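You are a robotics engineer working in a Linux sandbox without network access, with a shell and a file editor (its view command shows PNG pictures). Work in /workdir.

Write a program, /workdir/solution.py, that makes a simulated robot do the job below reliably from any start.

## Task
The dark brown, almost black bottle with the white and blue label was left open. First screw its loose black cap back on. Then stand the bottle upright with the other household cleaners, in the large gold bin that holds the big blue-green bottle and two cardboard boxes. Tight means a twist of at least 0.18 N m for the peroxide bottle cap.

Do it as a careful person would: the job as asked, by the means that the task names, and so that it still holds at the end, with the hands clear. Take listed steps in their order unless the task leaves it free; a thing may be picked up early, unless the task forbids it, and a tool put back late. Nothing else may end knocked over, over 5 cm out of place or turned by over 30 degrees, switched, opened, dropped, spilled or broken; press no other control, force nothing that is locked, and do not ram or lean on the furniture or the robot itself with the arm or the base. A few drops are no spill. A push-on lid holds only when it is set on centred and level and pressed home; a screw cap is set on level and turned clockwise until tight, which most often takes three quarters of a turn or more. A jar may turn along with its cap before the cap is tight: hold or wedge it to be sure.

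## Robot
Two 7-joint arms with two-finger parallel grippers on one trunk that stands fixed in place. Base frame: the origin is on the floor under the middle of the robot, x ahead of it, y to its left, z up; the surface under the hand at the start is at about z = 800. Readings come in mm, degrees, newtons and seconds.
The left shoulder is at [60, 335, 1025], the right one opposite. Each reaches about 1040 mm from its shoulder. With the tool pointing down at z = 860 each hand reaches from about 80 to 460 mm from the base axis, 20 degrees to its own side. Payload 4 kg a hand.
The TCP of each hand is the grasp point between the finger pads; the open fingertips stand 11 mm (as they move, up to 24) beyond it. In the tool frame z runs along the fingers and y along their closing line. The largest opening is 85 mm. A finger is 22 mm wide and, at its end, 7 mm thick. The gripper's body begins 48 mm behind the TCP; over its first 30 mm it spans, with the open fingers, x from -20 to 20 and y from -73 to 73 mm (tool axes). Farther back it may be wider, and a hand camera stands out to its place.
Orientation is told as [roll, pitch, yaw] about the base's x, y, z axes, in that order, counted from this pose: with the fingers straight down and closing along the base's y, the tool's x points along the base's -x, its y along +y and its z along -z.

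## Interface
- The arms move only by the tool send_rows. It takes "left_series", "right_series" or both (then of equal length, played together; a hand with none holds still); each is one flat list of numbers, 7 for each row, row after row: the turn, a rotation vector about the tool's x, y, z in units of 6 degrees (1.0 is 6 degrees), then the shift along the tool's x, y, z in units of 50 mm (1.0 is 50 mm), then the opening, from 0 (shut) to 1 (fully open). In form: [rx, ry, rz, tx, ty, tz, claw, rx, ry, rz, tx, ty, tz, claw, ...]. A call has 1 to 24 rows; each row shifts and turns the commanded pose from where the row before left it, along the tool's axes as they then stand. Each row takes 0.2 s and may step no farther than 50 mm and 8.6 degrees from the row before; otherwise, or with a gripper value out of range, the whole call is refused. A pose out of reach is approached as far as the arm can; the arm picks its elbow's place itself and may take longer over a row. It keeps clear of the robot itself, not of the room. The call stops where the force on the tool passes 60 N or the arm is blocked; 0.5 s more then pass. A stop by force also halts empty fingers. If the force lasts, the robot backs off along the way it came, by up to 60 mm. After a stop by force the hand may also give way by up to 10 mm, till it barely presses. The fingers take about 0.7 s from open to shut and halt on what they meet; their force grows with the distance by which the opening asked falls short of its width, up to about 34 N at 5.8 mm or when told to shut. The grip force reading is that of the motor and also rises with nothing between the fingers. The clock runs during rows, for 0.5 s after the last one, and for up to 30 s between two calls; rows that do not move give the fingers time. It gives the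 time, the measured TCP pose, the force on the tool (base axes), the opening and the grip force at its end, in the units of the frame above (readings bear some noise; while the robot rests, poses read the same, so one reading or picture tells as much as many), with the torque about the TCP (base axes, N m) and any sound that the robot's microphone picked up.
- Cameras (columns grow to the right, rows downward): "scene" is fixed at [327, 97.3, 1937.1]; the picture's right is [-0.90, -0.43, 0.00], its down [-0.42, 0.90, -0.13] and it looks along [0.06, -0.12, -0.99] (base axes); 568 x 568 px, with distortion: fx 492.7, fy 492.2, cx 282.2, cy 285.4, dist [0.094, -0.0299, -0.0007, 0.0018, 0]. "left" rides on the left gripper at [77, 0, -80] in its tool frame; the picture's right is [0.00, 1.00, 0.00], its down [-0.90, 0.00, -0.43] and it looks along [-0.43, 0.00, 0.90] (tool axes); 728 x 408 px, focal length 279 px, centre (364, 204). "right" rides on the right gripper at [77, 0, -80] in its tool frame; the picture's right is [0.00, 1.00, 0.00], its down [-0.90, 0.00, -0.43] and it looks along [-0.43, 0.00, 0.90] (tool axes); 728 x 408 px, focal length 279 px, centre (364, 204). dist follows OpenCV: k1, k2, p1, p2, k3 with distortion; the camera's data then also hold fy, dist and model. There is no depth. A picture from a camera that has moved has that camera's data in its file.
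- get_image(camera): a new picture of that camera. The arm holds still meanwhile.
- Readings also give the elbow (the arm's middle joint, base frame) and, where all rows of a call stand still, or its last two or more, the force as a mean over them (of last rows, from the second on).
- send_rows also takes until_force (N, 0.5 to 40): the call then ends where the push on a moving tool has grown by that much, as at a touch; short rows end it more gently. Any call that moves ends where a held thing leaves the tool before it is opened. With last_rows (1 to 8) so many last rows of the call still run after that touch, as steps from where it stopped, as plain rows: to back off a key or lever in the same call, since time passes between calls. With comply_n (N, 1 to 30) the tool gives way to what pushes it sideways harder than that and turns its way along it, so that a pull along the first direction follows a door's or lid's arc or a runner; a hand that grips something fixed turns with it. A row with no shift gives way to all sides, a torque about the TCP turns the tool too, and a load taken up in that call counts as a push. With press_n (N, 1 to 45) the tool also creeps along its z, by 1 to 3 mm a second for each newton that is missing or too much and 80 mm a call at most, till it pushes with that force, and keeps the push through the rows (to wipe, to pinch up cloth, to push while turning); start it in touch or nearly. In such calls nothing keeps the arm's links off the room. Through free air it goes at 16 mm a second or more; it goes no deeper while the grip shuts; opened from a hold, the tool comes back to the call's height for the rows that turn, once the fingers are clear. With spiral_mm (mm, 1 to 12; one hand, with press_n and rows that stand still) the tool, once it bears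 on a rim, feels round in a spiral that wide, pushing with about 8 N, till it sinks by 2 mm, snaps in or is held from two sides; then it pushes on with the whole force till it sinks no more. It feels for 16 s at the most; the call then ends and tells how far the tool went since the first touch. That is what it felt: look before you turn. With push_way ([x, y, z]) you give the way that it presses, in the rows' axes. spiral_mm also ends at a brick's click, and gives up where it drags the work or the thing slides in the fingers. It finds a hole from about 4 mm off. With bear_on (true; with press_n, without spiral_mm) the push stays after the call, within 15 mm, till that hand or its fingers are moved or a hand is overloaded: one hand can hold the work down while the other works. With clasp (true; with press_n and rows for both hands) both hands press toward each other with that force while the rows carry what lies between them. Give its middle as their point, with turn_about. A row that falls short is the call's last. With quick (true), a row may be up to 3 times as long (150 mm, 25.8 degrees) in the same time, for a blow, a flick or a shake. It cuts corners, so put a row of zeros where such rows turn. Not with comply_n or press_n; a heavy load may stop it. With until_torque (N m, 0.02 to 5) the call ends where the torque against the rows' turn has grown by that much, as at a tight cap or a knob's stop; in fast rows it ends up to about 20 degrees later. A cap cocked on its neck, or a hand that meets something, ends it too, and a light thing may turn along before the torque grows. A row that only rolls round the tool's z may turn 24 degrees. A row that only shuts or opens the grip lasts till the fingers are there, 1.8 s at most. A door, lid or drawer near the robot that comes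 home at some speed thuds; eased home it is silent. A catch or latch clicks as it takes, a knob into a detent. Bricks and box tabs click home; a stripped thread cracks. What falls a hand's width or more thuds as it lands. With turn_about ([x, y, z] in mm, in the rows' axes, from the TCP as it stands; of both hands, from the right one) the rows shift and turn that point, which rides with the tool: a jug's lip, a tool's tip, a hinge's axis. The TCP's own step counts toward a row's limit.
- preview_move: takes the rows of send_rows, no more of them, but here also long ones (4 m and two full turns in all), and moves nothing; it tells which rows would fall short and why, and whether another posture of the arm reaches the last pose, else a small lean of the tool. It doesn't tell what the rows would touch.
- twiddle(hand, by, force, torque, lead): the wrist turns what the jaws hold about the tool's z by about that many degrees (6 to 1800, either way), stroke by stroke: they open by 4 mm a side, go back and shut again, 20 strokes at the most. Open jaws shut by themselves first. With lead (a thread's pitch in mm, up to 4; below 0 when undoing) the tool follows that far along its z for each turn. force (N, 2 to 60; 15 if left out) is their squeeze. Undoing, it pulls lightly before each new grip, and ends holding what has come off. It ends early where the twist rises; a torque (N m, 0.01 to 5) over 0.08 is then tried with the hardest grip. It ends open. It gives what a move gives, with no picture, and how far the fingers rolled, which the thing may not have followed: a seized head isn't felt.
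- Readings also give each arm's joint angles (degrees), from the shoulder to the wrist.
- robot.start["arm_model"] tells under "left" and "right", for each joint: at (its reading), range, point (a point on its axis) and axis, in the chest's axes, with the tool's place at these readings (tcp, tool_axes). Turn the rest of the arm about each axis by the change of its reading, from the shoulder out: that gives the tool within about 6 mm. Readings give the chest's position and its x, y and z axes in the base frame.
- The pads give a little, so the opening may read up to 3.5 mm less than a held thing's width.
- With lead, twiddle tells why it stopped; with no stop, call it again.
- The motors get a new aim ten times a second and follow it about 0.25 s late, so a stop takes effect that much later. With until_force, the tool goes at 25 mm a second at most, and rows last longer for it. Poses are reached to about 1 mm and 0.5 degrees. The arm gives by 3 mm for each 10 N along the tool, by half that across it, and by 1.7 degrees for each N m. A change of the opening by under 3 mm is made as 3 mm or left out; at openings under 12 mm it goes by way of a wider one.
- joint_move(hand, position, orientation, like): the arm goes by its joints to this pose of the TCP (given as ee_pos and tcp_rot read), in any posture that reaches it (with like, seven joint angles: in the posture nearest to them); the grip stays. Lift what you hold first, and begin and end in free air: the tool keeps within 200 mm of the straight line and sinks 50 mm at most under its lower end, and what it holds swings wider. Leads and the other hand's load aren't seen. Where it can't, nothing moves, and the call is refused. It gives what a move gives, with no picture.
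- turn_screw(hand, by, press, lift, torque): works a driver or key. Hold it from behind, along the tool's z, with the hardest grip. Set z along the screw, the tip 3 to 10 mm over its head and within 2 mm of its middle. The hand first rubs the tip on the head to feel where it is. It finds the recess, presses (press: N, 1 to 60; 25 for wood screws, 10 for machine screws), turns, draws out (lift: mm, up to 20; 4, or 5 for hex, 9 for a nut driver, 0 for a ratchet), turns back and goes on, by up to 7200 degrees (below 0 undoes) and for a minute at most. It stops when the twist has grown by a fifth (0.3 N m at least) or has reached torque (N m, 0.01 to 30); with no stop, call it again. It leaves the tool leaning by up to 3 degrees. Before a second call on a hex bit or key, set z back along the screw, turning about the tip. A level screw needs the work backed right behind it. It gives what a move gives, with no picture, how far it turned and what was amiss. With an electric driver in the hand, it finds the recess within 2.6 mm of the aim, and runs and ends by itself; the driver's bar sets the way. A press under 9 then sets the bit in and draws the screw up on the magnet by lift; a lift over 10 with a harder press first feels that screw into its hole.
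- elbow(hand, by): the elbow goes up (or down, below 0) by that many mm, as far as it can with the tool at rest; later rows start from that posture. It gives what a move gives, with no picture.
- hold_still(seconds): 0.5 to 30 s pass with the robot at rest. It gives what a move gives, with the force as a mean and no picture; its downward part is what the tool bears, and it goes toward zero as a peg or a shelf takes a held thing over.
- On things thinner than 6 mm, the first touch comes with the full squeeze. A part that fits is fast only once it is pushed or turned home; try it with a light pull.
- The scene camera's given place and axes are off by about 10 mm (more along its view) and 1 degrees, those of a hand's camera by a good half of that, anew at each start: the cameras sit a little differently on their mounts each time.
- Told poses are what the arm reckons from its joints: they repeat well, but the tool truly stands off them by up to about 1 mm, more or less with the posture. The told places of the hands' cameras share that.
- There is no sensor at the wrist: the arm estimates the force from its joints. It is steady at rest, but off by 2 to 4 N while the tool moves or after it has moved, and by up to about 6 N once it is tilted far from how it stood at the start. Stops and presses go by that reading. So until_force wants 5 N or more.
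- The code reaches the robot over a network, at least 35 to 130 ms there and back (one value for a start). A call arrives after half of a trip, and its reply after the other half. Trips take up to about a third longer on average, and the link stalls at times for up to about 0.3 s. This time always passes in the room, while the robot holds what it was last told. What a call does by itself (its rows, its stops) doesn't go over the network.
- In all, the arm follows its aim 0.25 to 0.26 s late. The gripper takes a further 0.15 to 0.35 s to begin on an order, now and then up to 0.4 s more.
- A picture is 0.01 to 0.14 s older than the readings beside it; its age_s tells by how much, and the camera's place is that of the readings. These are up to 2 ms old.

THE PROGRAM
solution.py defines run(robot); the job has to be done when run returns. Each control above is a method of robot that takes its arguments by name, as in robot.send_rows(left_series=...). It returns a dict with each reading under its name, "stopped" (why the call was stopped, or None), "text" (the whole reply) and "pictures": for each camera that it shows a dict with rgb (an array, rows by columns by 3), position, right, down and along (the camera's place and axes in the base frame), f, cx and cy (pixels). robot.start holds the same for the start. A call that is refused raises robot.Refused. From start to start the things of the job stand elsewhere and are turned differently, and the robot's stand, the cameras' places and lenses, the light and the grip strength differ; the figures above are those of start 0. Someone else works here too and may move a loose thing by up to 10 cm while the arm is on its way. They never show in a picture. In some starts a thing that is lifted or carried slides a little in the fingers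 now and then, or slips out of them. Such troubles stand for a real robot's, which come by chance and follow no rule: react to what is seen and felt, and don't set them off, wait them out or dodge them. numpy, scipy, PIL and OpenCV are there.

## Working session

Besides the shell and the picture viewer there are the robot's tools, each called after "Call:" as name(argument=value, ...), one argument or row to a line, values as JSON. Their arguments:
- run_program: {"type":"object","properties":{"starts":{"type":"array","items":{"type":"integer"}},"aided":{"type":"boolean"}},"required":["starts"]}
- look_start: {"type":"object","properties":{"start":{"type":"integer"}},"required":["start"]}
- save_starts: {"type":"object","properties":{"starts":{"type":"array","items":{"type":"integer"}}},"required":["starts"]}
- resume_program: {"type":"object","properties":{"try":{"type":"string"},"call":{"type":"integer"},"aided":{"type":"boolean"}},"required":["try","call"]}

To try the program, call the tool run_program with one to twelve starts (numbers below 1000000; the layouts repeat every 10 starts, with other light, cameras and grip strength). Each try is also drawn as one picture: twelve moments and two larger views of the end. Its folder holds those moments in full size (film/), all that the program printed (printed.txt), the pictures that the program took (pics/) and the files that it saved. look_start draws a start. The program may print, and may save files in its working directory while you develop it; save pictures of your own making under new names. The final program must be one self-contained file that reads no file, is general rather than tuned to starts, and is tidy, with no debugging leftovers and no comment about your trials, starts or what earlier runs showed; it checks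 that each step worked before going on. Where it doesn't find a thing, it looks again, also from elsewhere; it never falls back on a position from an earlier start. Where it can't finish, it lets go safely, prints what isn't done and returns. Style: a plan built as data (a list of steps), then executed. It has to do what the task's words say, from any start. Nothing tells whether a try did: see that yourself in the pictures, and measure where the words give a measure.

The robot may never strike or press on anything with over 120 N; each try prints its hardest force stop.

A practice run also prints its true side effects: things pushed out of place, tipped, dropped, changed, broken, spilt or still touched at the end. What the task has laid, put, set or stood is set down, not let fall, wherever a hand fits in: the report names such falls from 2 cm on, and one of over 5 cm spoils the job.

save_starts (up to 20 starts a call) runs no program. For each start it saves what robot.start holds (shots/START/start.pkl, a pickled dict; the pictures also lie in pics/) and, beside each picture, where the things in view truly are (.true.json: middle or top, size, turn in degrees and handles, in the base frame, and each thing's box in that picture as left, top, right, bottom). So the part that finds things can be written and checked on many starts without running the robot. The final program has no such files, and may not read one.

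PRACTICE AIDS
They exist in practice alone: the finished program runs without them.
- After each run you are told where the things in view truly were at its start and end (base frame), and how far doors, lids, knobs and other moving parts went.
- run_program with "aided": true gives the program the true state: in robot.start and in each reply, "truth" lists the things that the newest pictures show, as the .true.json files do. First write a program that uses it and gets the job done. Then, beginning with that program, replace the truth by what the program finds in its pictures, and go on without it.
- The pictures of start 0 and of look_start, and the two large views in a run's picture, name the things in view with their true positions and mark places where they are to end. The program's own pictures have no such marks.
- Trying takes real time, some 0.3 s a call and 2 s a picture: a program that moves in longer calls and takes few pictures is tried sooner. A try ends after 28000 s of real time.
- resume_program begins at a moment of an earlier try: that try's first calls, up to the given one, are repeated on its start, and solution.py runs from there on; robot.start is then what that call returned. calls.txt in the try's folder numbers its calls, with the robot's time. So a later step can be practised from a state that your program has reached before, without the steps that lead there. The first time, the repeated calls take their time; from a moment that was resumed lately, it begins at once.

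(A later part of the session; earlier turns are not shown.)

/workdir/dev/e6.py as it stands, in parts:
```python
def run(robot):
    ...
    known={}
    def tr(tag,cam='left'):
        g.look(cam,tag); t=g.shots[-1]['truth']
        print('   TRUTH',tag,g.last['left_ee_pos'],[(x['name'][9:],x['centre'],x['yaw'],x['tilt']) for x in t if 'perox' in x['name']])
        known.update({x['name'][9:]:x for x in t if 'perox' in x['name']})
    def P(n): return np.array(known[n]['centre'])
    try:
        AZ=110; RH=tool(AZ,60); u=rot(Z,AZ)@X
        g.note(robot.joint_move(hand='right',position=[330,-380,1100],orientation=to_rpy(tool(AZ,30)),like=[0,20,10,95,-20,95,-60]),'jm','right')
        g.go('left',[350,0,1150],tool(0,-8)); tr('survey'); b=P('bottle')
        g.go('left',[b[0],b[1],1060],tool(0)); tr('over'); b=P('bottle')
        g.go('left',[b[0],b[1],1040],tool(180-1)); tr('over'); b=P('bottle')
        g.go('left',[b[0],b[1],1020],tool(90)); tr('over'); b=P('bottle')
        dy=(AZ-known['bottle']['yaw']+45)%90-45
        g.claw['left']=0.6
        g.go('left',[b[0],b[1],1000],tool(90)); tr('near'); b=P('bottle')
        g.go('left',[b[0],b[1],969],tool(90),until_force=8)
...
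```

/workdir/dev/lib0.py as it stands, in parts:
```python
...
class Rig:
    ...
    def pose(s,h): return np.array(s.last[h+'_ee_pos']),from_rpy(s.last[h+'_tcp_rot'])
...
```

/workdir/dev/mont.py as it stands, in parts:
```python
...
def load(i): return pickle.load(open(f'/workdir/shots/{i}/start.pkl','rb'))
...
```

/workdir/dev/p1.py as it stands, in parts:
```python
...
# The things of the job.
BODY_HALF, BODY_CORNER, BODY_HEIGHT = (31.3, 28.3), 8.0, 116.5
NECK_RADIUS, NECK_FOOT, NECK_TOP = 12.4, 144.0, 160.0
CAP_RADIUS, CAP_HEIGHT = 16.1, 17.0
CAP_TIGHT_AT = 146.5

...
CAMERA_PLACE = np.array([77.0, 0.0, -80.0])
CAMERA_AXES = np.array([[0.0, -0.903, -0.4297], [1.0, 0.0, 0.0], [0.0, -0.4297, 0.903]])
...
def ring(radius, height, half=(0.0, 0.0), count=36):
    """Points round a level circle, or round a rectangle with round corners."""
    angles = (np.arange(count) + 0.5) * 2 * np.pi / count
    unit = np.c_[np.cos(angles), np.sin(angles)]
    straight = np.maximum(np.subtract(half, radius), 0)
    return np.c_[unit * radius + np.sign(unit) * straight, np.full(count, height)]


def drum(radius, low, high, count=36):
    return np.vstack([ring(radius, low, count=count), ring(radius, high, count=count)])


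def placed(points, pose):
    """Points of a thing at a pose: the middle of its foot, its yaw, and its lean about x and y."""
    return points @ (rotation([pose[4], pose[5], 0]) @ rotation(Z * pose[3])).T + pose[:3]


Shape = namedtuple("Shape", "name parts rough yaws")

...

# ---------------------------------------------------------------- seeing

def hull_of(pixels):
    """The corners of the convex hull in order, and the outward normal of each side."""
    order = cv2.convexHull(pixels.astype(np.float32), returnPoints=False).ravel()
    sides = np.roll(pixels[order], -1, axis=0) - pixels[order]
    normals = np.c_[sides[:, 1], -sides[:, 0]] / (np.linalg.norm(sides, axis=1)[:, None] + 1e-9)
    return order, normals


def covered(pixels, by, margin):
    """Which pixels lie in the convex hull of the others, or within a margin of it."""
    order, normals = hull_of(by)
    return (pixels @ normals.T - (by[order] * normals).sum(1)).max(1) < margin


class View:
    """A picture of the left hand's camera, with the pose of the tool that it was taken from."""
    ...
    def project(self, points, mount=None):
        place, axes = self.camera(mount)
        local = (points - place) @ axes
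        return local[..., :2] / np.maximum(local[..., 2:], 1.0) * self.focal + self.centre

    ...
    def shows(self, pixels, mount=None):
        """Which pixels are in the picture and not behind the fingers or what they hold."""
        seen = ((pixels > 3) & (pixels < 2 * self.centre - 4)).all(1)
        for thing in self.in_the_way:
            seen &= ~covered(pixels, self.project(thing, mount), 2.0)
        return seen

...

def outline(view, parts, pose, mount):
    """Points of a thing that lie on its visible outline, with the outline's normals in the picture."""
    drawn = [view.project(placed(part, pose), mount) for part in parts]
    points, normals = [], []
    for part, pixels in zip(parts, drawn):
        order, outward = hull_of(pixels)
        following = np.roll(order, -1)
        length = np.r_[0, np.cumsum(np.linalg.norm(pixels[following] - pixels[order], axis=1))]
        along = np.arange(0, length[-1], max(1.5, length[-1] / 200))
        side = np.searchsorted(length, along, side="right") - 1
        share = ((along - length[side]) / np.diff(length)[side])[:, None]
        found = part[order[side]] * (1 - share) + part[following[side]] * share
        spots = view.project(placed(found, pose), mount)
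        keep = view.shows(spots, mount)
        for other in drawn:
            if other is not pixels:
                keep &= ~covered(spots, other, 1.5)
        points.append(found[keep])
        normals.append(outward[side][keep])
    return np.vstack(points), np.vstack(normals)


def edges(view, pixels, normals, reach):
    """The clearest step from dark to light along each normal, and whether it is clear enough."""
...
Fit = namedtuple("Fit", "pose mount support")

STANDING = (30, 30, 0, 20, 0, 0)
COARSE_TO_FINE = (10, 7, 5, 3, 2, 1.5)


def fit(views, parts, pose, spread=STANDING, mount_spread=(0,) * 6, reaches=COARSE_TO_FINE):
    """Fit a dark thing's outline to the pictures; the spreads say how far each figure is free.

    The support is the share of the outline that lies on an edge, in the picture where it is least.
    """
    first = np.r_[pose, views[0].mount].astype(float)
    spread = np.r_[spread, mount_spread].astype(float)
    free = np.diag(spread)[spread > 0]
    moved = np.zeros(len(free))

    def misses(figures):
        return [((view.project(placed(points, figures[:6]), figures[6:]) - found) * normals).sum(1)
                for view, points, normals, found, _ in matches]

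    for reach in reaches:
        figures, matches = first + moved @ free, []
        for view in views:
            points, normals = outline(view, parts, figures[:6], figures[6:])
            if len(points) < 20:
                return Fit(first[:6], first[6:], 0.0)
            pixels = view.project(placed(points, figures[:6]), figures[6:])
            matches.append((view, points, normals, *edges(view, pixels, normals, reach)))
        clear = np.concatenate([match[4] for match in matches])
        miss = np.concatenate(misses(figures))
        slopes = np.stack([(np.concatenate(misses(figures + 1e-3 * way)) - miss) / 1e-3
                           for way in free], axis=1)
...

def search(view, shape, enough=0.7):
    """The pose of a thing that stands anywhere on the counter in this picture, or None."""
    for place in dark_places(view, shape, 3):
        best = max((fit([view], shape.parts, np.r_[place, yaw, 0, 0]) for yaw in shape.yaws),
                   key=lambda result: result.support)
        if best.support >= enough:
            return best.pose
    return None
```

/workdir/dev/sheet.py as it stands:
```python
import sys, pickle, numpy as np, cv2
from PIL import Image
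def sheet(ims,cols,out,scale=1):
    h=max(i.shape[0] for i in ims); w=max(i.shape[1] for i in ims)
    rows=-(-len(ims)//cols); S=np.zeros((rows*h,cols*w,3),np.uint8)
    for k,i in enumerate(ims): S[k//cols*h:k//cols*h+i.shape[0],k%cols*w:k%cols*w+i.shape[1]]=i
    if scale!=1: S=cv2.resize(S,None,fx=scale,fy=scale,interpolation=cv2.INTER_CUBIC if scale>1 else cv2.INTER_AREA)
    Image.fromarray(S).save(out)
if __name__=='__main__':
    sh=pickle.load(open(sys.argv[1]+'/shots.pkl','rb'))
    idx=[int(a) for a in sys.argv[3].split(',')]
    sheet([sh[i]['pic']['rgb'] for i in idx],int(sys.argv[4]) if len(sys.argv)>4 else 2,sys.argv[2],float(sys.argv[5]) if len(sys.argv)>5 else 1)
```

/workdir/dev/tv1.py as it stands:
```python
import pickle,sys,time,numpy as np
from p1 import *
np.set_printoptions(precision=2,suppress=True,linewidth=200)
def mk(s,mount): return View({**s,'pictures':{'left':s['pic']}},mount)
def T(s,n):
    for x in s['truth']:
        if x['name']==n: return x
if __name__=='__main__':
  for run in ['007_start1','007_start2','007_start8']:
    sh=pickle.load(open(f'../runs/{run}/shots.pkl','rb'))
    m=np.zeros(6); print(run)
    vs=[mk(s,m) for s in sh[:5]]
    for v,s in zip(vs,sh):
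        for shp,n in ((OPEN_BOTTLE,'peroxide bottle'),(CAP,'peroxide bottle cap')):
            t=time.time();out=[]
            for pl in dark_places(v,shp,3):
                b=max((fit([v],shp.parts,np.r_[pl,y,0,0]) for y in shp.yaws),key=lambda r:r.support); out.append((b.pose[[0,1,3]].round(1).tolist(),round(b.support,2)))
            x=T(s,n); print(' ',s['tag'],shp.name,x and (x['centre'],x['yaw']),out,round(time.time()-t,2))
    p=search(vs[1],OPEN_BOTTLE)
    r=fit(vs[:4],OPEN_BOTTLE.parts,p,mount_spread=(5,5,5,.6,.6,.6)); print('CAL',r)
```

View /workdir/dev/a.png

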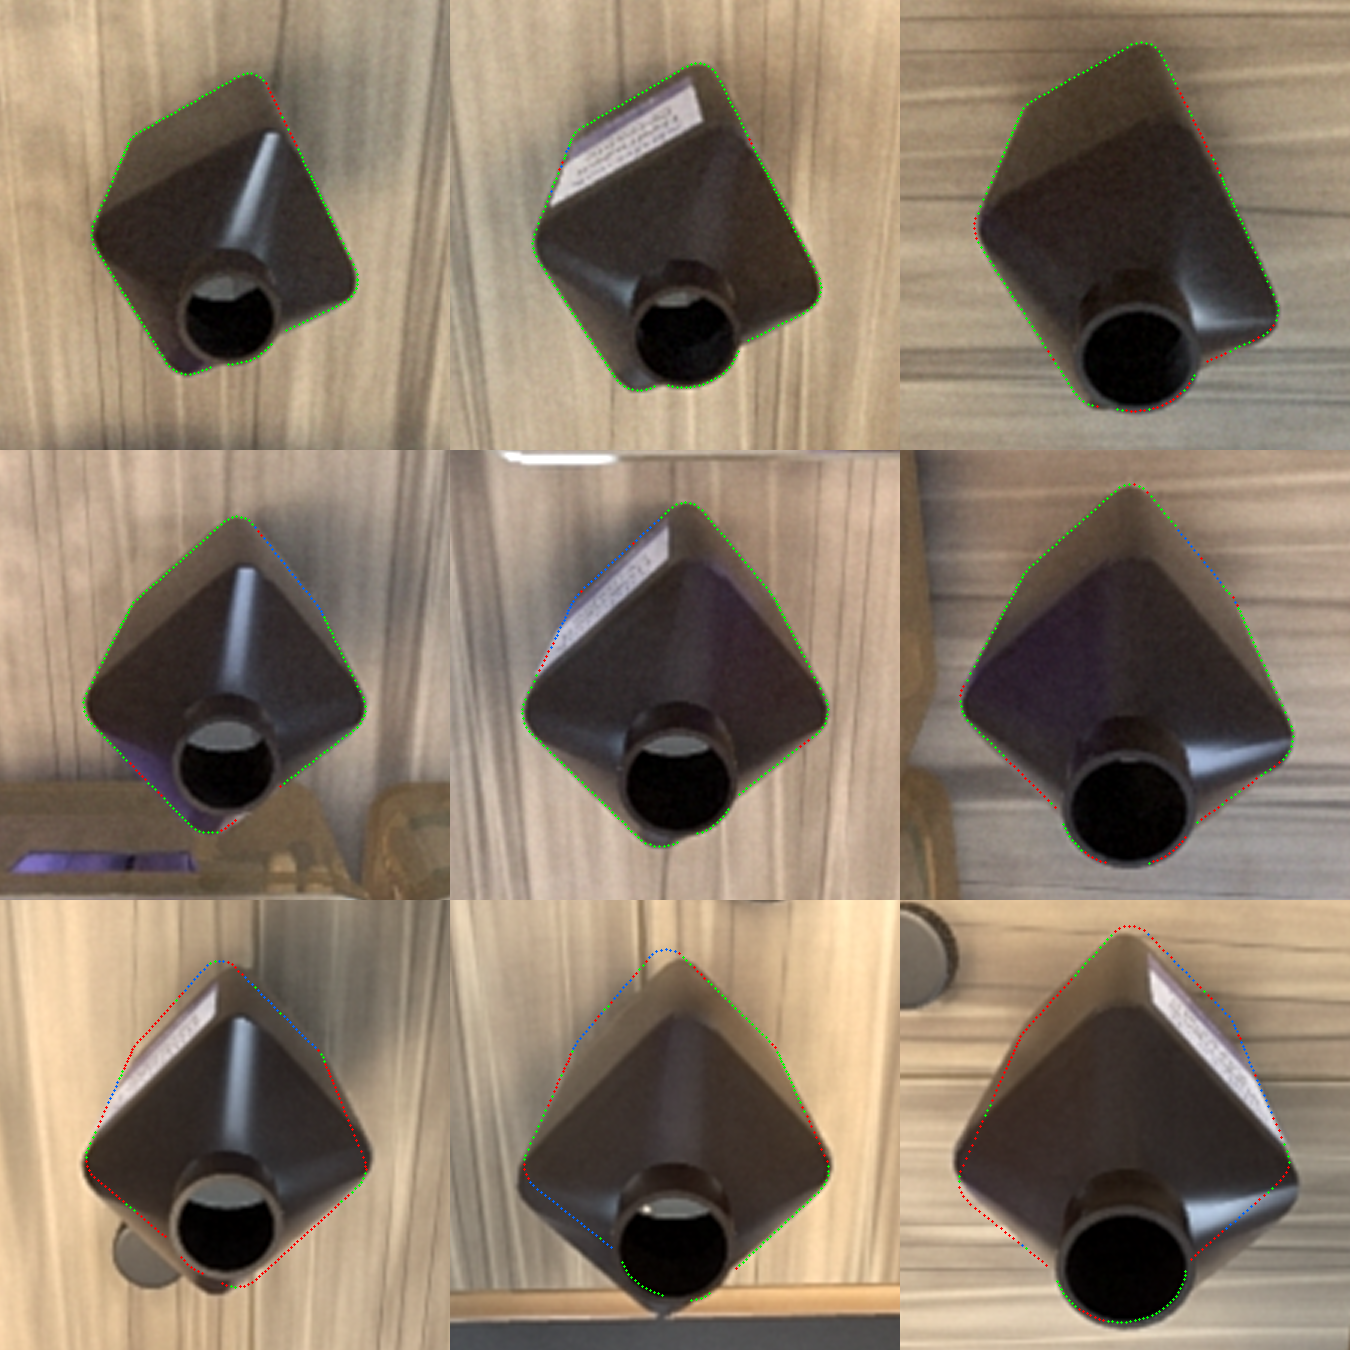

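```bash
cd /workdir/dev; python3 - <<'E'
import pickle,cv2,numpy as np
from sheet import sheet
ims=[]
def crop(im,c,s,k):
    o=np.array(c)-s/2
    im=cv2.warpAffine(im,np.array([[k,0,-o[0]*k],[0,k,-o[1]*k]],float),(int(s*k),int(s*k)),flags=cv2.INTER_CUBIC)
    return (255*(im/255.)**0.6).astype(np.uint8)
a=pickle.load(open('../runs/007_start2/shots.pkl','rb')); b=pickle.load(open('../runs/007_start8/shots.pkl','rb'))
ims=[crop(a[14]['pic']['rgb'],(360,290),240,2),crop(b[5]['pic']['rgb'],(362,220),240,2),crop(b[4]['pic']['rgb'],(362,190),160,3),crop(b[12]['pic']['rgb'],(362,275),120,4),crop(b[16]['pic']['rgb'],(362,190),160,3),crop(b[22]['pic']['rgb'],(362,230),160,3)]
sheet(ims,3,'a.png')
E
```

```text
(no output)
```

View /workdir/dev/a.png

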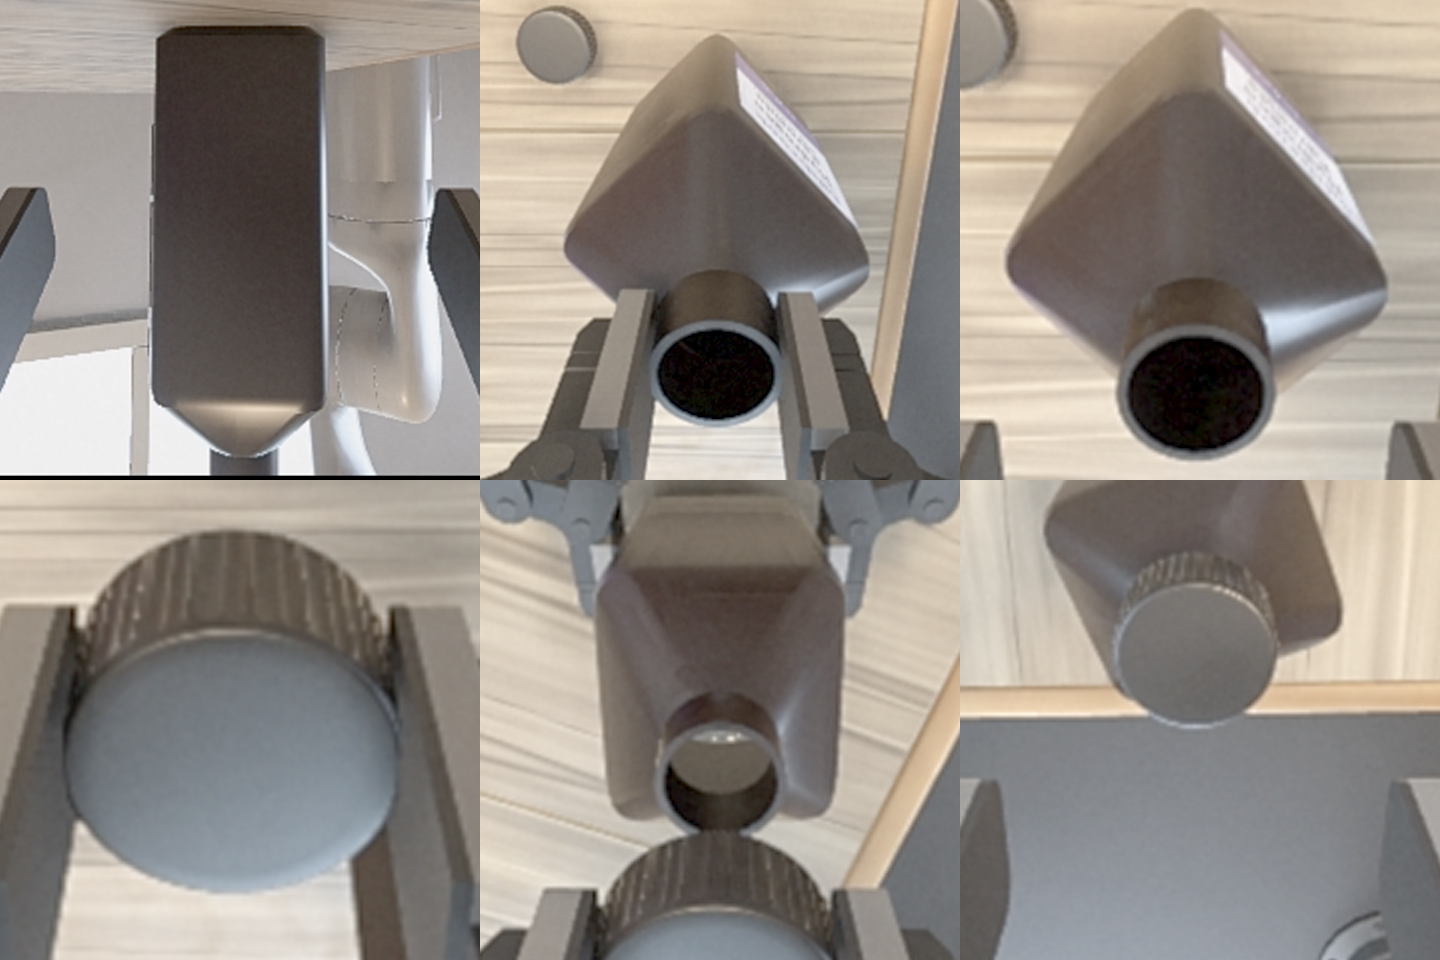

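```bash
cd /workdir/dev; cat > dims.py <<'E'
from tv1 import *
from scipy.optimize import least_squares
import p1
def model(d):
    a,b,r,h1,h2,rn,H,bev,rm,rc,hc,cb=d
    body=np.vstack([ring(r-bev+.01,0,(a-bev,b-bev)),ring(r,bev,(a,b)),ring(r,h1,(a,b)),ring(rn,h2)])
    return [body,drum(rn,h2,H),ring(rm,H),np.vstack([ring(rc,0),ring(rc,hc-cb),ring(rc-cb,hc)])]
def samples(view,parts,pose,mount,ks):
    drawn={k:view.project(placed(parts[k],pose),mount) for k in ks}; out=[]
    for k in ks:
        px=drawn[k]; order,nw=hull_of(px); fo=np.roll(order,-1)
        L=np.r_[0,np.cumsum(np.linalg.norm(px[fo]-px[order],axis=1))]; al=np.arange(0,L[-1],2.); sd=np.searchsorted(L,al,side='right')-1; sh=((al-L[sd])/np.diff(L)[sd])[:,None]
        sp=px[order[sd]]*(1-sh)+px[fo[sd]]*sh; keep=view.shows(sp,mount)
        if k<2: keep&=~covered(sp,drawn[1-k],1.5)
        out.append((k,order[sd][keep],fo[sd][keep],sh[keep],nw[sd][keep]))
    return out
def pix(view,parts,pose,mount,S):
    return np.vstack([view.project(placed(parts[k][i]*(1-s)+parts[k][j]*s,pose),mount) for k,i,j,s,n in S])
told=len(sys.argv)>1
runs={'007_start1':[((0,1,2,3,4),'b'),((0,1,2),'c')],'007_start2':[((0,1,2,3,4),'b'),((8,13),'b'),((1,2,9,10),'c')],'007_start8':[((0,1,2,3,4),'b'),((8,13),'b'),((0,9,10),'c')]}
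m0={'007_start1':[1.21,-4.25,-5.27,0.32,0.03,1.43],'007_start2':[-4.26,0.15,2.59,-0.79,0.21,-0.08],'007_start8':[3.5,3.5,0,0,0,0]}
x=[31.3,28.3,8,116.5,144,12.4,160,2,11,16.1,17,.8]; pr=[2,2,3,4,4,1,.05,1,1,1,.05,.5]; items=[]
for run,eps in runs.items():
    sh=pickle.load(open(f'../runs/{run}/shots.pkl','rb')); mi=len(x); x+=m0[run]; pr+=[5,5,5,.8,.8,.8]
    for idx,kind in eps:
        t=[T(sh[i],'peroxide bottle' if kind=='b' else 'peroxide bottle cap') for i in idx]; t=[a for a in t if a][0]
        pi=len(x); x+=[*t['centre'][:2],t['yaw']]; pr+=[5,5,3]
        for i in idx:
            v=mk(sh[i],np.zeros(6)); p=sh[i]['pic']
            if told:
                A=np.array([p['right'],p['down'],p['along']]).T; U,_,V=np.linalg.svd(A@CAMERA_AXES.T); v.axes=U@V
                if sys.argv[1]=='2': v.tcp=np.array(p['position'])-v.axes@CAMERA_PLACE
            items.append((run,i,v,mi,pi,[0,1,2] if kind=='b' else [3],t))
x0=np.array(x,float); x=x0.copy(); pr=np.array(pr,float)
P=lambda x,pi: np.array([x[pi],x[pi+1],800,x[pi+2],0,0])
for reach in (8,6,4,3,2,1.5,1.5):
    parts=model(x[:12]); obs=[]
    for run,i,v,mi,pi,ks,t in items:
        S=samples(v,parts,P(x,pi),x[mi:mi+6],ks); n=np.vstack([s[4] for s in S]); px=pix(v,parts,P(x,pi),x[mi:mi+6],S)
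        e,c=edges(v,px,n,reach); obs.append((S,n,e,c))
    def res(x):
        parts=model(x[:12]); return [(((pix(v,parts,P(x,pi),x[mi:mi+6],S)-e)*n).sum(1))[c] for (run,i,v,mi,pi,ks,t),(S,n,e,c) in zip(items,obs)]
    x=least_squares(lambda x:np.r_[np.concatenate(res(x)),(x-x0)/pr*.5],x,loss='cauchy',f_scale=reach/4,x_scale=pr,max_nfev=6).x
print(x[:12]); R=res(x); print('median',np.median(abs(np.concatenate(R))))
seen=set()
for (run,i,v,mi,pi,ks,t),r,o in zip(items,R,obs):
    if mi not in seen: print(run,x[mi:mi+6]); seen.add(mi)
    if pi not in seen: print('  ',x[pi:pi+3],t['centre'],t['yaw']); seen.add(pi)
print([(round(float(np.median(abs(r))),2),round(float((abs(r)<1).sum()/len(o[3])),2)) for r,o in zip(R,obs)])
E
python3 dims.py; python3 dims.py 1 | grep -A0 -E "median|^\[" ; python3 dims.py 2 | grep -E "median|^\["
```

```text
[ 31.38  28.3    8.96 116.49 144.    10.65 159.99  -0.05  10.65  15.95  17.     1.86]
median 0.25474703729909404
007_start1 [ 2.38 -4.54 -4.83  0.29 -0.18  1.42]
   [321.4   85.48 116.95] [321.0, 86.0, 880.0] 118.0
   [328.31 -70.92 -90.91] [330.0, -70.0, 808.0] -90.0
007_start2 [-4.47 -1.03  3.83 -0.94  0.2  -0.4 ]
   [389.21  52.85 130.26] [389.0, 53.0, 880.0] 130.0
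   [259.88 109.95 113.8 ] [260.0, 110.0, 880.0] 114.0
   [ 330.29 -119.71  -86.65] [330.0, -120.0, 808.0] -90.0
007_start8 [-6.64  0.79 10.25 -0.24  0.53 -0.31]
   [257.2  -87.7  -46.55] [257.0, -88.0, 880.0] -47.0
   [258.78 110.64 -69.65] [258.0, 110.0, 880.0] -69.0
   [ 330.19 -119.56  -87.67] [330.0, -120.0, 808.0] -90.0
[(0.22, 0.9), (0.24, 0.86), (0.27, 0.76), (0.29, 0.87), (0.21, 0.84), (0.47, 0.94), (0.21, 1.0), (0.13, 1.0), (0.49, 0.88), (0.34, 0.72), (0.25, 0.69), (0.29, 0.85), (0.19, 0.81), (0.22, 0.8), (0.33, 0.73), (0.16, 1.0), (0.14, 1.0), (0.46, 0.96), (0.17, 0.96), (0.33, 0.9), (0.27, 0.69), (0.19, 0.82), (0.21, 0.75), (0.22, 0.74), (0.36, 0.67), (0.38, 0.73), (0.21, 1.0), (0.22, 1.0), (0.22, 0.98)]
[ 31.33  28.27   8.78 116.64 144.    10.67 159.99   0.06  10.66  15.93  17.     1.76]
median 0.25448651848751136
--
[(0.17, 0.9), (0.22, 0.88), (0.28, 0.75), (0.3, 0.88), (0.21, 0.85), (0.54, 0.97), (0.28, 1.0), (0.18, 1.0), (0.3, 0.87), (0.29, 0.71), (0.33, 0.7), (0.21, 0.84), (0.16, 0.83), (0.32, 0.79), (0.37, 0.73), (0.17, 1.0), (0.28, 1.0), (0.25, 1.0), (0.19, 0.96), (0.26, 0.9), (0.29, 0.69), (0.18, 0.83), (0.23, 0.75), (0.26, 0.74), (0.29, 0.67), (0.39, 0.73), (0.24, 1.0), (0.23, 1.0), (0.25, 0.97)]
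[ 31.47  28.4    8.85 116.04 144.    10.73 159.39  -0.01  10.73  15.97  17.     1.93]
median 0.2462802141251844
[(0.16, 0.9), (0.28, 0.88), (0.31, 0.76), (0.29, 0.83), (0.2, 0.83), (0.53, 0.97), (0.18, 1.0), (0.2, 1.0), (0.27, 0.85), (0.22, 0.72), (0.31, 0.7), (0.19, 0.85), (0.17, 0.85), (0.24, 0.81), (0.3, 0.74), (0.16, 1.0), (0.26, 1.0), (0.23, 1.0), (0.23, 0.96), (0.26, 0.9), (0.41, 0.72), (0.21, 0.82), (0.35, 0.79), (0.21, 0.74), (0.21, 0.67), (0.38, 0.72), (0.28, 1.0), (0.2, 1.0), (0.24, 0.95)]
```

```bash
cd /workdir/dev; python3 - <<'E'
s=open('dims.py').read()
s=s.replace("if k<2: keep&=~covered(sp,drawn[1-k],1.5)","if k<2: keep&=~covered(sp,drawn[1-k],1.5)\n        if k==1: keep[:]=False")
s=s.replace("x+=m0[run]; pr+=[5,5,5,.8,.8,.8]","x+=m0[run]+[0,0,0]; pr+=[5,5,7,.8,.8,.8]+EX").replace("mi+6","mi+9")
s=s.replace("told=len(sys.argv)>1","""told=sys.argv[1]!='0'
EX=[float(a) for a in sys.argv[2].split(',')]
_p=View.project
def pj(self,pts,m):
    q=_p(self,pts,m[:6])-self.centre; r2=(q**2).sum(-1,keepdims=True)/self.focal**2
    return q*(1+m[6]/100+m[7]/100*np.minimum(r2,3))+self.centre
View.project=pj""").replace("'007_start8':[3.5,3.5,0,0,0,0]","'007_start8':[-6.6,.8,10,-.2,.5,-.3]").replace("12.4,160,2,11,16.1,17,.8]; pr=[2,2,3,4,4,1,","12.4,160,0,10.7,16,17,1.8]; pr=[2,2,3,4,4,.01,")
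open('dims.py','w').write(s)
E
for a in "0 .001,.001,1" "0 2,.001,1" "0 2,2,1" "1 2,2,1" "2 2,2,1"; do echo "== $a"; python3 dims.py $a | grep -v '^\[(' | tr '\n' ' ' | sed 's/  */ /g; s/007/\n007/g'; echo; done
```

```text
== 0 .001,.001,1
[ 31.38 28.3 8.99 116.42 144. 12.4 159.99 -0.03 10.64 15.97 17. 1.95] median 0.2535770291468832 
007_start1 [ 2.28 -4.5 -4.73 0.29 -0.17 1.42 0. 0. -0. ] [321.4 85.49 116.92] [321.0, 86.0, 880.0] 118.0 [328.3 -70.89 -90.99] [330.0, -70.0, 808.0] -90.0 
007_start2 [-4.55 -1.03 3.93 -0.94 0.21 -0.39 0. 0. -0. ] [389.22 52.85 130.28] [389.0, 53.0, 880.0] 130.0 [259.9 109.97 113.75] [260.0, 110.0, 880.0] 114.0 [ 330.27 -119.68 -87.1 ] [330.0, -120.0, 808.0] -90.0 
007_start8 [-6.72 0.75 10.33 -0.24 0.54 -0.32 -0. -0. -0. ] [257.2 -87.7 -46.56] [257.0, -88.0, 880.0] -47.0 [258.82 110.66 -69.73] [258.0, 110.0, 880.0] -69.0 [ 330.18 -119.54 -87.8 ] [330.0, -120.0, 808.0] -90.0 
== 0 2,.001,1
[ 31.39 28.34 8.96 116.32 144. 12.4 160. -0.02 10.66 16.02 17. 2.27] median 0.2533086009828077 
007_start1 [ 2.76 -4.61 -5.74 0.27 -0.15 1.39 0.44 0. 0. ] [321.42 85.49 116.95] [321.0, 86.0, 880.0] 118.0 [328.4 -70.85 -90.97] [330.0, -70.0, 808.0] -90.0 
007_start2 [-4.05 -1.11 2.75 -0.95 0.24 -0.41 0.54 0. -0. ] [389.23 52.88 130.38] [389.0, 53.0, 880.0] 130.0 [259.91 109.98 113.76] [260.0, 110.0, 880.0] 114.0 [ 330.28 -119.66 -88.99] [330.0, -120.0, 808.0] -90.0 
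007_start8 [-6.63 0.69 10.34 -0.25 0.52 -0.34 -0.08 -0. 0. ] [257.2 -87.71 -46.49] [257.0, -88.0, 880.0] -47.0 [258.8 110.67 -69.77] [258.0, 110.0, 880.0] -69.0 [ 330.21 -119.49 -89.19] [330.0, -120.0, 808.0] -90.0 
== 0 2,2,1
[ 31.33 28.31 9.04 116.72 144. 12.4 160.42 0.01 10.63 15.99 17. 2.26] median 0.2486946991255128 
007_start1 [ 2.4 -4.69 -5.82 0.25 -0.09 1.37 0.28 1.29 -0. ] [321.4 85.46 117.1 ] [321.0, 86.0, 880.0] 118.0 [328.36 -70.49 -89.88] [330.0, -70.0, 808.0] -90.0 
007_start2 [-4.34 -1.08 2.46 -0.95 0.3 -0.37 0.63 0.2 -0. ] [389.24 52.87 130.31] [389.0, 53.0, 880.0] 130.0 [259.9 109.96 113.72] [260.0, 110.0, 880.0] 114.0 [ 330.26 -119.47 -89.59] [330.0, -120.0, 808.0] -90.0 
007_start8 [-6.52 0.66 9.27 -0.25 0.58 -0.39 0.67 -1.83 0. ] [257.16 -87.72 -46.39] [257.0, -88.0, 880.0] -47.0 [258.74 110.62 -69.62] [258.0, 110.0, 880.0] -69.0 [ 330.2 -119.3 -88.94] [330.0, -120.0, 808.0] -90.0 
== 1 2,2,1
[ 31.26 28.23 8.8 116.6 144. 12.4 160. 0.28 10.64 15.94 17. 2.02] median 0.2464905378862965 
007_start1 [ 2.25 -5.04 -4.96 0.22 -0.14 1.18 0.02 1.41 0. ] [321.43 85.57 117.36] [321.0, 86.0, 880.0] 118.0 [328.76 -70.08 -90.03] [330.0, -70.0, 808.0] -90.0 
007_start2 [-4.03 -1.24 2.86 -0.98 0.25 -0.37 0.57 -0.39 0. ] [389.42 52.71 130.52] [389.0, 53.0, 880.0] 130.0 [259.79 110.17 113.5 ] [260.0, 110.0, 880.0] 114.0 [ 330.64 -119.88 -87.98] [330.0, -120.0, 808.0] -90.0 
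007_start8 [-6.42 0.81 9.86 -0.22 0.52 -0.4 0.47 -1.15 -0. ] [256.98 -87.72 -46.4 ] [257.0, -88.0, 880.0] -47.0 [258.25 110.71 -69.52] [258.0, 110.0, 880.0] -69.0 [ 329.92 -119.58 -88.84] [330.0, -120.0, 808.0] -90.0 
== 2 2,2,1
[ 31.39 28.36 8.84 116.56 144. 12.4 159.97 -0.01 10.7 15.93 17. 1.61] median 0.24611792793195858 
007_start1 [ 2.12 -5.29 -4.48 0.32 -0.25 0.82 -0.49 0.72 0. ] [322.85 86.98 117.54] [321.0, 86.0, 880.0] 118.0 [330.96 -69.4 -90.37] [330.0, -70.0, 808.0] -90.0 
007_start2 [-3.24 -1.09 1.64 -0.98 0.25 -0.38 0.77 -0.51 -0. ] [390.22 51.64 130.5 ] [389.0, 53.0, 880.0] 130.0 [260.85 108.79 113.84] [260.0, 110.0, 880.0] 114.0 [ 331.51 -121.14 -92.06] [330.0, -120.0, 808.0] -90.0 
007_start8 [-6. 0.63 9.32 -0.21 0.49 -0.54 0.31 -0.56 -0. ] [255.94 -86.85 -46.34] [257.0, -88.0, 880.0] -47.0 [257.14 111.66 -69.15] [258.0, 110.0, 880.0] -69.0 [ 328.94 -118.8 -87.42] [330.0, -120.0, 808.0] -90.0 
```

```bash
cd /workdir/dev; python3 - <<'E'
s=open('p1.py').read()
s=s.replace("(31.3, 28.3), 8.0, 116.5","(31.35, 28.3), 9.0, 116.5")
s=s.replace("NECK_RADIUS, NECK_FOOT, NECK_TOP = 12.4, 144.0, 160.0","NECK_RADIUS, MOUTH_RADIUS, NECK_FOOT, NECK_TOP = 12.4, 10.65, 144.0, 160.0")
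s=s.replace("CAP_RADIUS, CAP_HEIGHT = 16.1, 17.0\nCAP_TIGHT_AT = 146.5","CAP_RADIUS, CAP_HEIGHT, CAP_BEVEL = 16.0, 17.0, 1.7\nCAP_SEATED_AT, CAP_TIGHT_AT, PITCH = 150.5, 146.5, 4.0")
a=s.index('Shape = namedtuple'); b=s.index('# ---------------------------------------------------------------- seeing')
s=s[:a]+'''# A shape is drawn from convex parts, which hide each other's outlines, and from dark holes on top.
# The rough points and the yaws serve to find it; its width is what the fingers read on its top.
Shape = namedtuple("Shape", "name parts holes rough yaws width")

BODY = np.vstack([ring(BODY_CORNER, 0, BODY_HALF), ring(BODY_CORNER, BODY_HEIGHT, BODY_HALF),
                  ring(NECK_RADIUS, NECK_FOOT)])
LID = np.vstack([drum(CAP_RADIUS, 0, CAP_HEIGHT - CAP_BEVEL), ring(CAP_RADIUS - CAP_BEVEL, CAP_HEIGHT)])
ROUGH_BOTTLE = np.vstack([drum(33, 0, BODY_HEIGHT, 12), ring(NECK_RADIUS, NECK_TOP, count=12)])
OPEN_BOTTLE = Shape("bottle", [BODY, drum(NECK_RADIUS, NECK_FOOT, NECK_TOP)],
                    [ring(MOUTH_RADIUS, NECK_TOP)], ROUGH_BOTTLE, range(0, 180, 30), 2 * NECK_RADIUS)
CLOSED_BOTTLE = Shape("bottle", [BODY, LID + Z * CAP_TIGHT_AT], [],
                      ROUGH_BOTTLE, range(0, 180, 30), 2 * CAP_RADIUS)
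CAP = Shape("cap", [LID], [], drum(CAP_RADIUS, 0, CAP_HEIGHT, 12), [0], 2 * CAP_RADIUS)


'''+s[b:]
s=s.replace('''def outline(view, parts, pose, mount):
    """Points of a thing that lie on its visible outline, with the outline's normals in the picture."""
    drawn = [view.project(placed(part, pose), mount) for part in parts]
    points, normals = [], []
    for part, pixels in zip(parts, drawn):''','''def outline(view, shape, pose, mount):
    """Points of a thing that lie on its visible outline, with the outline's normals in the picture."""
    pieces = shape.parts + shape.holes
    drawn = [view.project(placed(piece, pose), mount) for piece in pieces]
    solids = range(len(shape.parts))
    points, normals = [], []
    for index, (part, pixels) in enumerate(zip(pieces, drawn)):''')
s=s.replace('''        for other in drawn:
            if other is not pixels:
                keep &= ~covered(spots, other, 1.5)''','''        for other in solids:
            if index in solids and other != index:
                keep &= ~covered(spots, drawn[other], 1.5)''')
s=s.replace("def fit(views, parts, pose,","def fit(views, shape, pose,").replace("outline(view, parts, figures","outline(view, shape, figures")
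s=s.replace("STANDING = (30, 30, 0, 20, 0, 0)","STANDING = (30, 30, 0, 20, 0, 0)\nABOUT_STANDING = (30, 30, 8, 20, 0, 0)")
a=s.index('def search(')
s=s[:a]+'''def search(view, shape, spread):
    """The best fit of a thing that stands anywhere on the counter in this picture."""
    fits = [fit([view], shape, np.r_[place, yaw, 0, 0], spread)
            for place in dark_places(view, shape, 3) for yaw in shape.yaws]
    return max(fits, key=lambda result: result.support, default=Fit(None, view.mount, 0.0))
'''
open('p1.py','w').write(s)
E
cat > tv1.py <<'E'
import pickle,sys,time,numpy as np
from p1 import *
np.set_printoptions(precision=2,suppress=True,linewidth=200)
def mk(s,mount): return View({**s,'pictures':{'left':s['pic']}},mount)
def T(s,n):
    for x in s['truth'] or []:
        if x['name']==n: return x
M={'007_start1':[2.28,-4.5,-4.73,.29,-.17,1.42],'007_start2':[-4.55,-1.03,3.93,-.94,.21,-.39],'007_start8':[-6.72,.75,10.33,-.24,.54,-.32]}
if __name__=='__main__':
  for run in M:
    sh=pickle.load(open(f'../runs/{run}/shots.pkl','rb')); print(run)
    for i,s in enumerate(sh[:20]):
        if s['cam']!='left': continue
        v=mk(s,np.array(M[run])); out=f"{i} {s['tag']:11}"
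        if i<4:
            r=search(mk(s,np.zeros(6)),OPEN_BOTTLE,ABOUT_STANDING); out+=f" raw {r.pose[:4]} {r.support:.2f}"
            r=search(v,CAP,STANDING); out+=f" cap {r.pose[:2]} {r.support:.2f}"
        t=T(s,'peroxide bottle'); c=T(s,'peroxide bottle cap')
        if s['tag'] in('cap lifted','before hold','held','above') and c:
            r=fit([v],CAP,np.r_[v.tcp-[0,0,24],0,0,0],(5,5,5,0,0,0)); out+=f" inhand {r.pose[:3]+[0,0,8.5]} {r.support:.2f} {c['centre']}"
            v.in_the_way.append(placed(LID,r.pose))
        if s['tag'] in('near','free','before hold','held') and t:
            r=fit([v],OPEN_BOTTLE,np.r_[t['centre'][0]+3,t['centre'][1]-2,800,t['yaw']+4,0,0]); out+=f" bottle {r.pose[[0,1,3]]} {r.support:.2f} {t['centre'][:2]} {t['yaw']}"
        if len(out)>16: print(out)
E
python3 tv1.py
```

```text
007_start1
0 survey      raw [319.96  94.26 794.88 118.83] 0.88 cap [363.75 100.85] 0.47
1 over        raw [322.76  92.91 795.23 118.76] 0.92 cap [328.15 -70.44] 1.00
2 over        raw [320.24  78.16 795.36 118.08] 0.84 cap [328.45 -70.97] 1.00
3 over        raw [314.03  87.34 794.83 118.48] 0.90 cap [320.94 168.49] 0.57
4 near        bottle [321.38  85.41 116.92] 0.82 [321.0, 86.0] 118.0
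8 free        bottle [323.12  82.66 115.98] 0.83 [324.0, 84.0] 117.0
12 cap lifted  inhand [ 328.79  -68.32 1022.74] 0.83 [329.0, -70.0, 1026.0]
13 before hold inhand [ 323.19   84.37 1023.31] 1.00 [324.0, 84.0, 1025.0] bottle [324.3   83.89 115.63] 0.78 [324.0, 84.0] 117.0
15 held        inhand [ 323.26   83.81 1023.29] 0.99 [324.0, 84.0, 1025.0] bottle [319.53  85.43 107.65] 0.53 [322.0, 85.0] 108.0
16 held        inhand [ 324.25   83.61 1015.39] 0.63 [324.0, 84.0, 1015.0] bottle [321.09  85.64 107.57] 0.53 [322.0, 86.0] 108.0
17 above       inhand [321.34  83.99 974.66] 0.57 [322.0, 86.0, 974.0]
007_start2
0 survey      raw [387.21  48.46 801.66 130.47] 0.80 cap [443.34  82.9 ] 0.62
1 over        raw [384.63  49.57 804.22 128.87] 0.63 cap [ 330.16 -119.67] 1.00
2 over        raw [390.97  55.62 800.74 130.5 ] 0.58 cap [ 330.26 -119.66] 1.00Traceback (most recent call last):
  File "/workdir/dev/tv1.py", line 16, in <module>
    r=search(mk(s,np.zeros(6)),OPEN_BOTTLE,ABOUT_STANDING); out+=f" raw {r.pose[:4]} {r.support:.2f}"
  File "/workdir/dev/p1.py", line 264, in search
    fits = [fit([view], shape, np.r_[place, yaw, 0, 0], spread)
            ~~~^^^^^^^^^^^^^^^^^^^^^^^^^^^^^^^^^^^^^^^^^^^^^^^^
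  File "/workdir/dev/p1.py", line 222, in fit
    points, normals = outline(view, shape, figures[:6], figures[6:])
                      ~~~~~~~^^^^^^^^^^^^^^^^^^^^^^^^^^^^^^^^^^^^^^^
  File "/workdir/dev/p1.py", line 171, in outline
    share = ((along - length[side]) / np.diff(length)[side])[:, None]
                                      ~~~~~~~~~~~~~~~^^^^^^
IndexError: index 40 is out of bounds for axis 0 with size 40
```

```bash
cd /workdir/dev; sed -i 's/along = np.arange(0, length\[-1\], max(1.5, length\[-1\] \/ 200))/along = np.linspace(0, length[-1], int(np.clip(length[-1] \/ 1.5, 10, 200)), endpoint=False)/' p1.py; python3 tv1.py | tail -n +13
cat > ov.py <<'E'
from tv1 import *
from sheet import sheet
def overlay(v,shape,pose,mount=None,size=90,k=4):
    mount=v.mount if mount is None else mount
    pts,n=outline(v,shape,pose,mount); px=v.project(placed(pts,pose),mount); e,c=edges(v,px,n,1.5)
    ctr=v.project(placed(np.vstack(shape.parts),pose),mount); ctr=(ctr.min(0)+ctr.max(0))/2; o=np.round(ctr-size/2)
    im=cv2.warpAffine(v.rgb,np.array([[k,0,-o[0]*k],[0,k,-o[1]*k]],float),(size*k,size*k),flags=cv2.INTER_CUBIC)
    for p,q,ok,nn in zip(px,e,c,n):
        good=ok and abs((p-q)@nn)<1
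        cv2.circle(im,tuple(np.round((p-o)*k).astype(int)),1,(0,255,0) if good else (255,0,0) if ok else (0,100,255),-1)
    return im
if __name__=='__main__':
  ims=[]
  for run in M:
    sh=pickle.load(open(f'../runs/{run}/shots.pkl','rb'))
    for i in (11,12,16):
        v=mk(sh[i],np.array(M[run])); r=fit([v],CAP,np.r_[v.tcp-[0,0,24],0,0,0],(5,5,5,0,0,0)); ims.append(overlay(v,CAP,r.pose,size=112)); print(run,i,(r.pose[:3]-v.tcp)@v.axes,r.pose[:3],r.support)
  sheet(ims,3,'a.png')
E
python3 ov.py
```

```text
007_start2
0 survey      raw [386.95  48.32 802.66 130.22] 0.80 cap [443.46  83.06] 0.64
1 over        raw [384.76  49.51 804.04 128.69] 0.63 cap [ 330.14 -119.63] 1.00
2 over        raw [390.99  55.63 800.76 130.48] 0.58 cap [ 330.19 -119.74] 1.00
3 over        raw [391.12  48.63 804.32 125.69] 0.71 cap [395.67 133.94] 0.45
4 near        bottle [389.15  52.86 130.13] 0.85 [389.0, 53.0] 130.0
8 free        bottle [259.98 109.97 113.89] 0.78 [260.0, 110.0] 114.0
12 cap lifted  inhand [ 329.71 -121.29 1026.57] 0.90 [329.0, -122.0, 1026.0]
13 before hold inhand [ 259.68  110.25 1025.43] 0.92 [261.0, 110.0, 1026.0] bottle [259.82 109.93 113.62] 0.78 [260.0, 110.0] 114.0
15 held        inhand [ 259.43  109.89 1024.95] 0.93 [260.0, 110.0, 1026.0] bottle [260.24 112.83 108.81] 0.55 [260.0, 113.0] 110.0
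16 held        inhand [ 259.93  109.43 1017.73] 0.66 [260.0, 109.0, 1017.0] bottle [260.14 112.72 109.46] 0.72 [260.0, 113.0] 110.0
17 above       inhand [261.33 111.2  978.45] 0.69 [260.0, 113.0, 975.0]
007_start8
0 survey      raw [254.58 -89.84 810.08 133.68] 0.90 cap [ 240.1  -134.51] 0.64
1 over        raw [254.75 -87.   793.87  44.33] 0.49 cap [ 292.49 -128.45] 0.47
2 over        raw [261.5  -85.69 809.97 133.06] 0.80 cap [182.76 -79.35] 0.40
3 over        raw [258.82 -92.87 810.24 132.84] 0.74 cap [ 329.98 -119.59] 1.00
4 near        bottle [257.27 -87.75 -46.76] 0.78 [257.0, -88.0] -47.0
8 free        bottle [259.02 110.52 -69.71] 0.66 [258.0, 110.0] -69.0
12 cap lifted  inhand [ 329.64 -118.55 1023.39] 0.93 [329.0, -119.0, 1022.0]
13 before hold inhand [ 256.42  109.57 1019.66] 0.92 [257.0, 109.0, 1021.0] bottle [258.57 110.82 -69.64] 0.76 [258.0, 110.0] -69.0
15 held        inhand [ 256.58  109.07 1019.66] 0.94 [257.0, 109.0, 1021.0] bottle [257.75 110.08 -70.02] 0.59 [258.0, 110.0] -69.0
16 held        inhand [ 258.16  110.58 1013.63] 0.67 [258.0, 110.0, 1013.0] bottle [257.78 109.83 -69.09] 0.73 [258.0, 110.0] -69.0
17 above       inhand [258.54 109.78 975.43] 0.58 [258.0, 110.0, 974.0]
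007_start1 11 [ 0.85  0.01 25.05] [330.3  -70.86 801.24] 0.8333333333333334
007_start1 12 [-1.4   0.05 26.09] [ 328.76  -68.31 1014.22] 0.8241758241758241
007_start1 16 [ 0.3  -0.07 22.67] [ 324.29   83.59 1006.93] 0.6222222222222222
007_start2 11 [ 0.89 -0.08 24.94] [ 330.49 -120.19  801.26] 0.8367346938775511
007_start2 12 [ 0.52 -0.09 21.52] [ 329.71 -121.29 1018.07] 0.8979591836734694
007_start2 16 [ 0.63 -0.11 21.26] [ 259.93  109.43 1009.23] 0.6632653061224489
007_start8 11 [ 0.18  0.06 25.32] [ 330.2  -119.98  801.18] 0.8
007_start8 12 [-0.15  0.01 25.81] [ 329.64 -118.55 1014.89] 0.9339622641509434
007_start8 16 [-0.09  0.01 25.57] [ 258.16  110.58 1005.13] 0.6730769230769231
```

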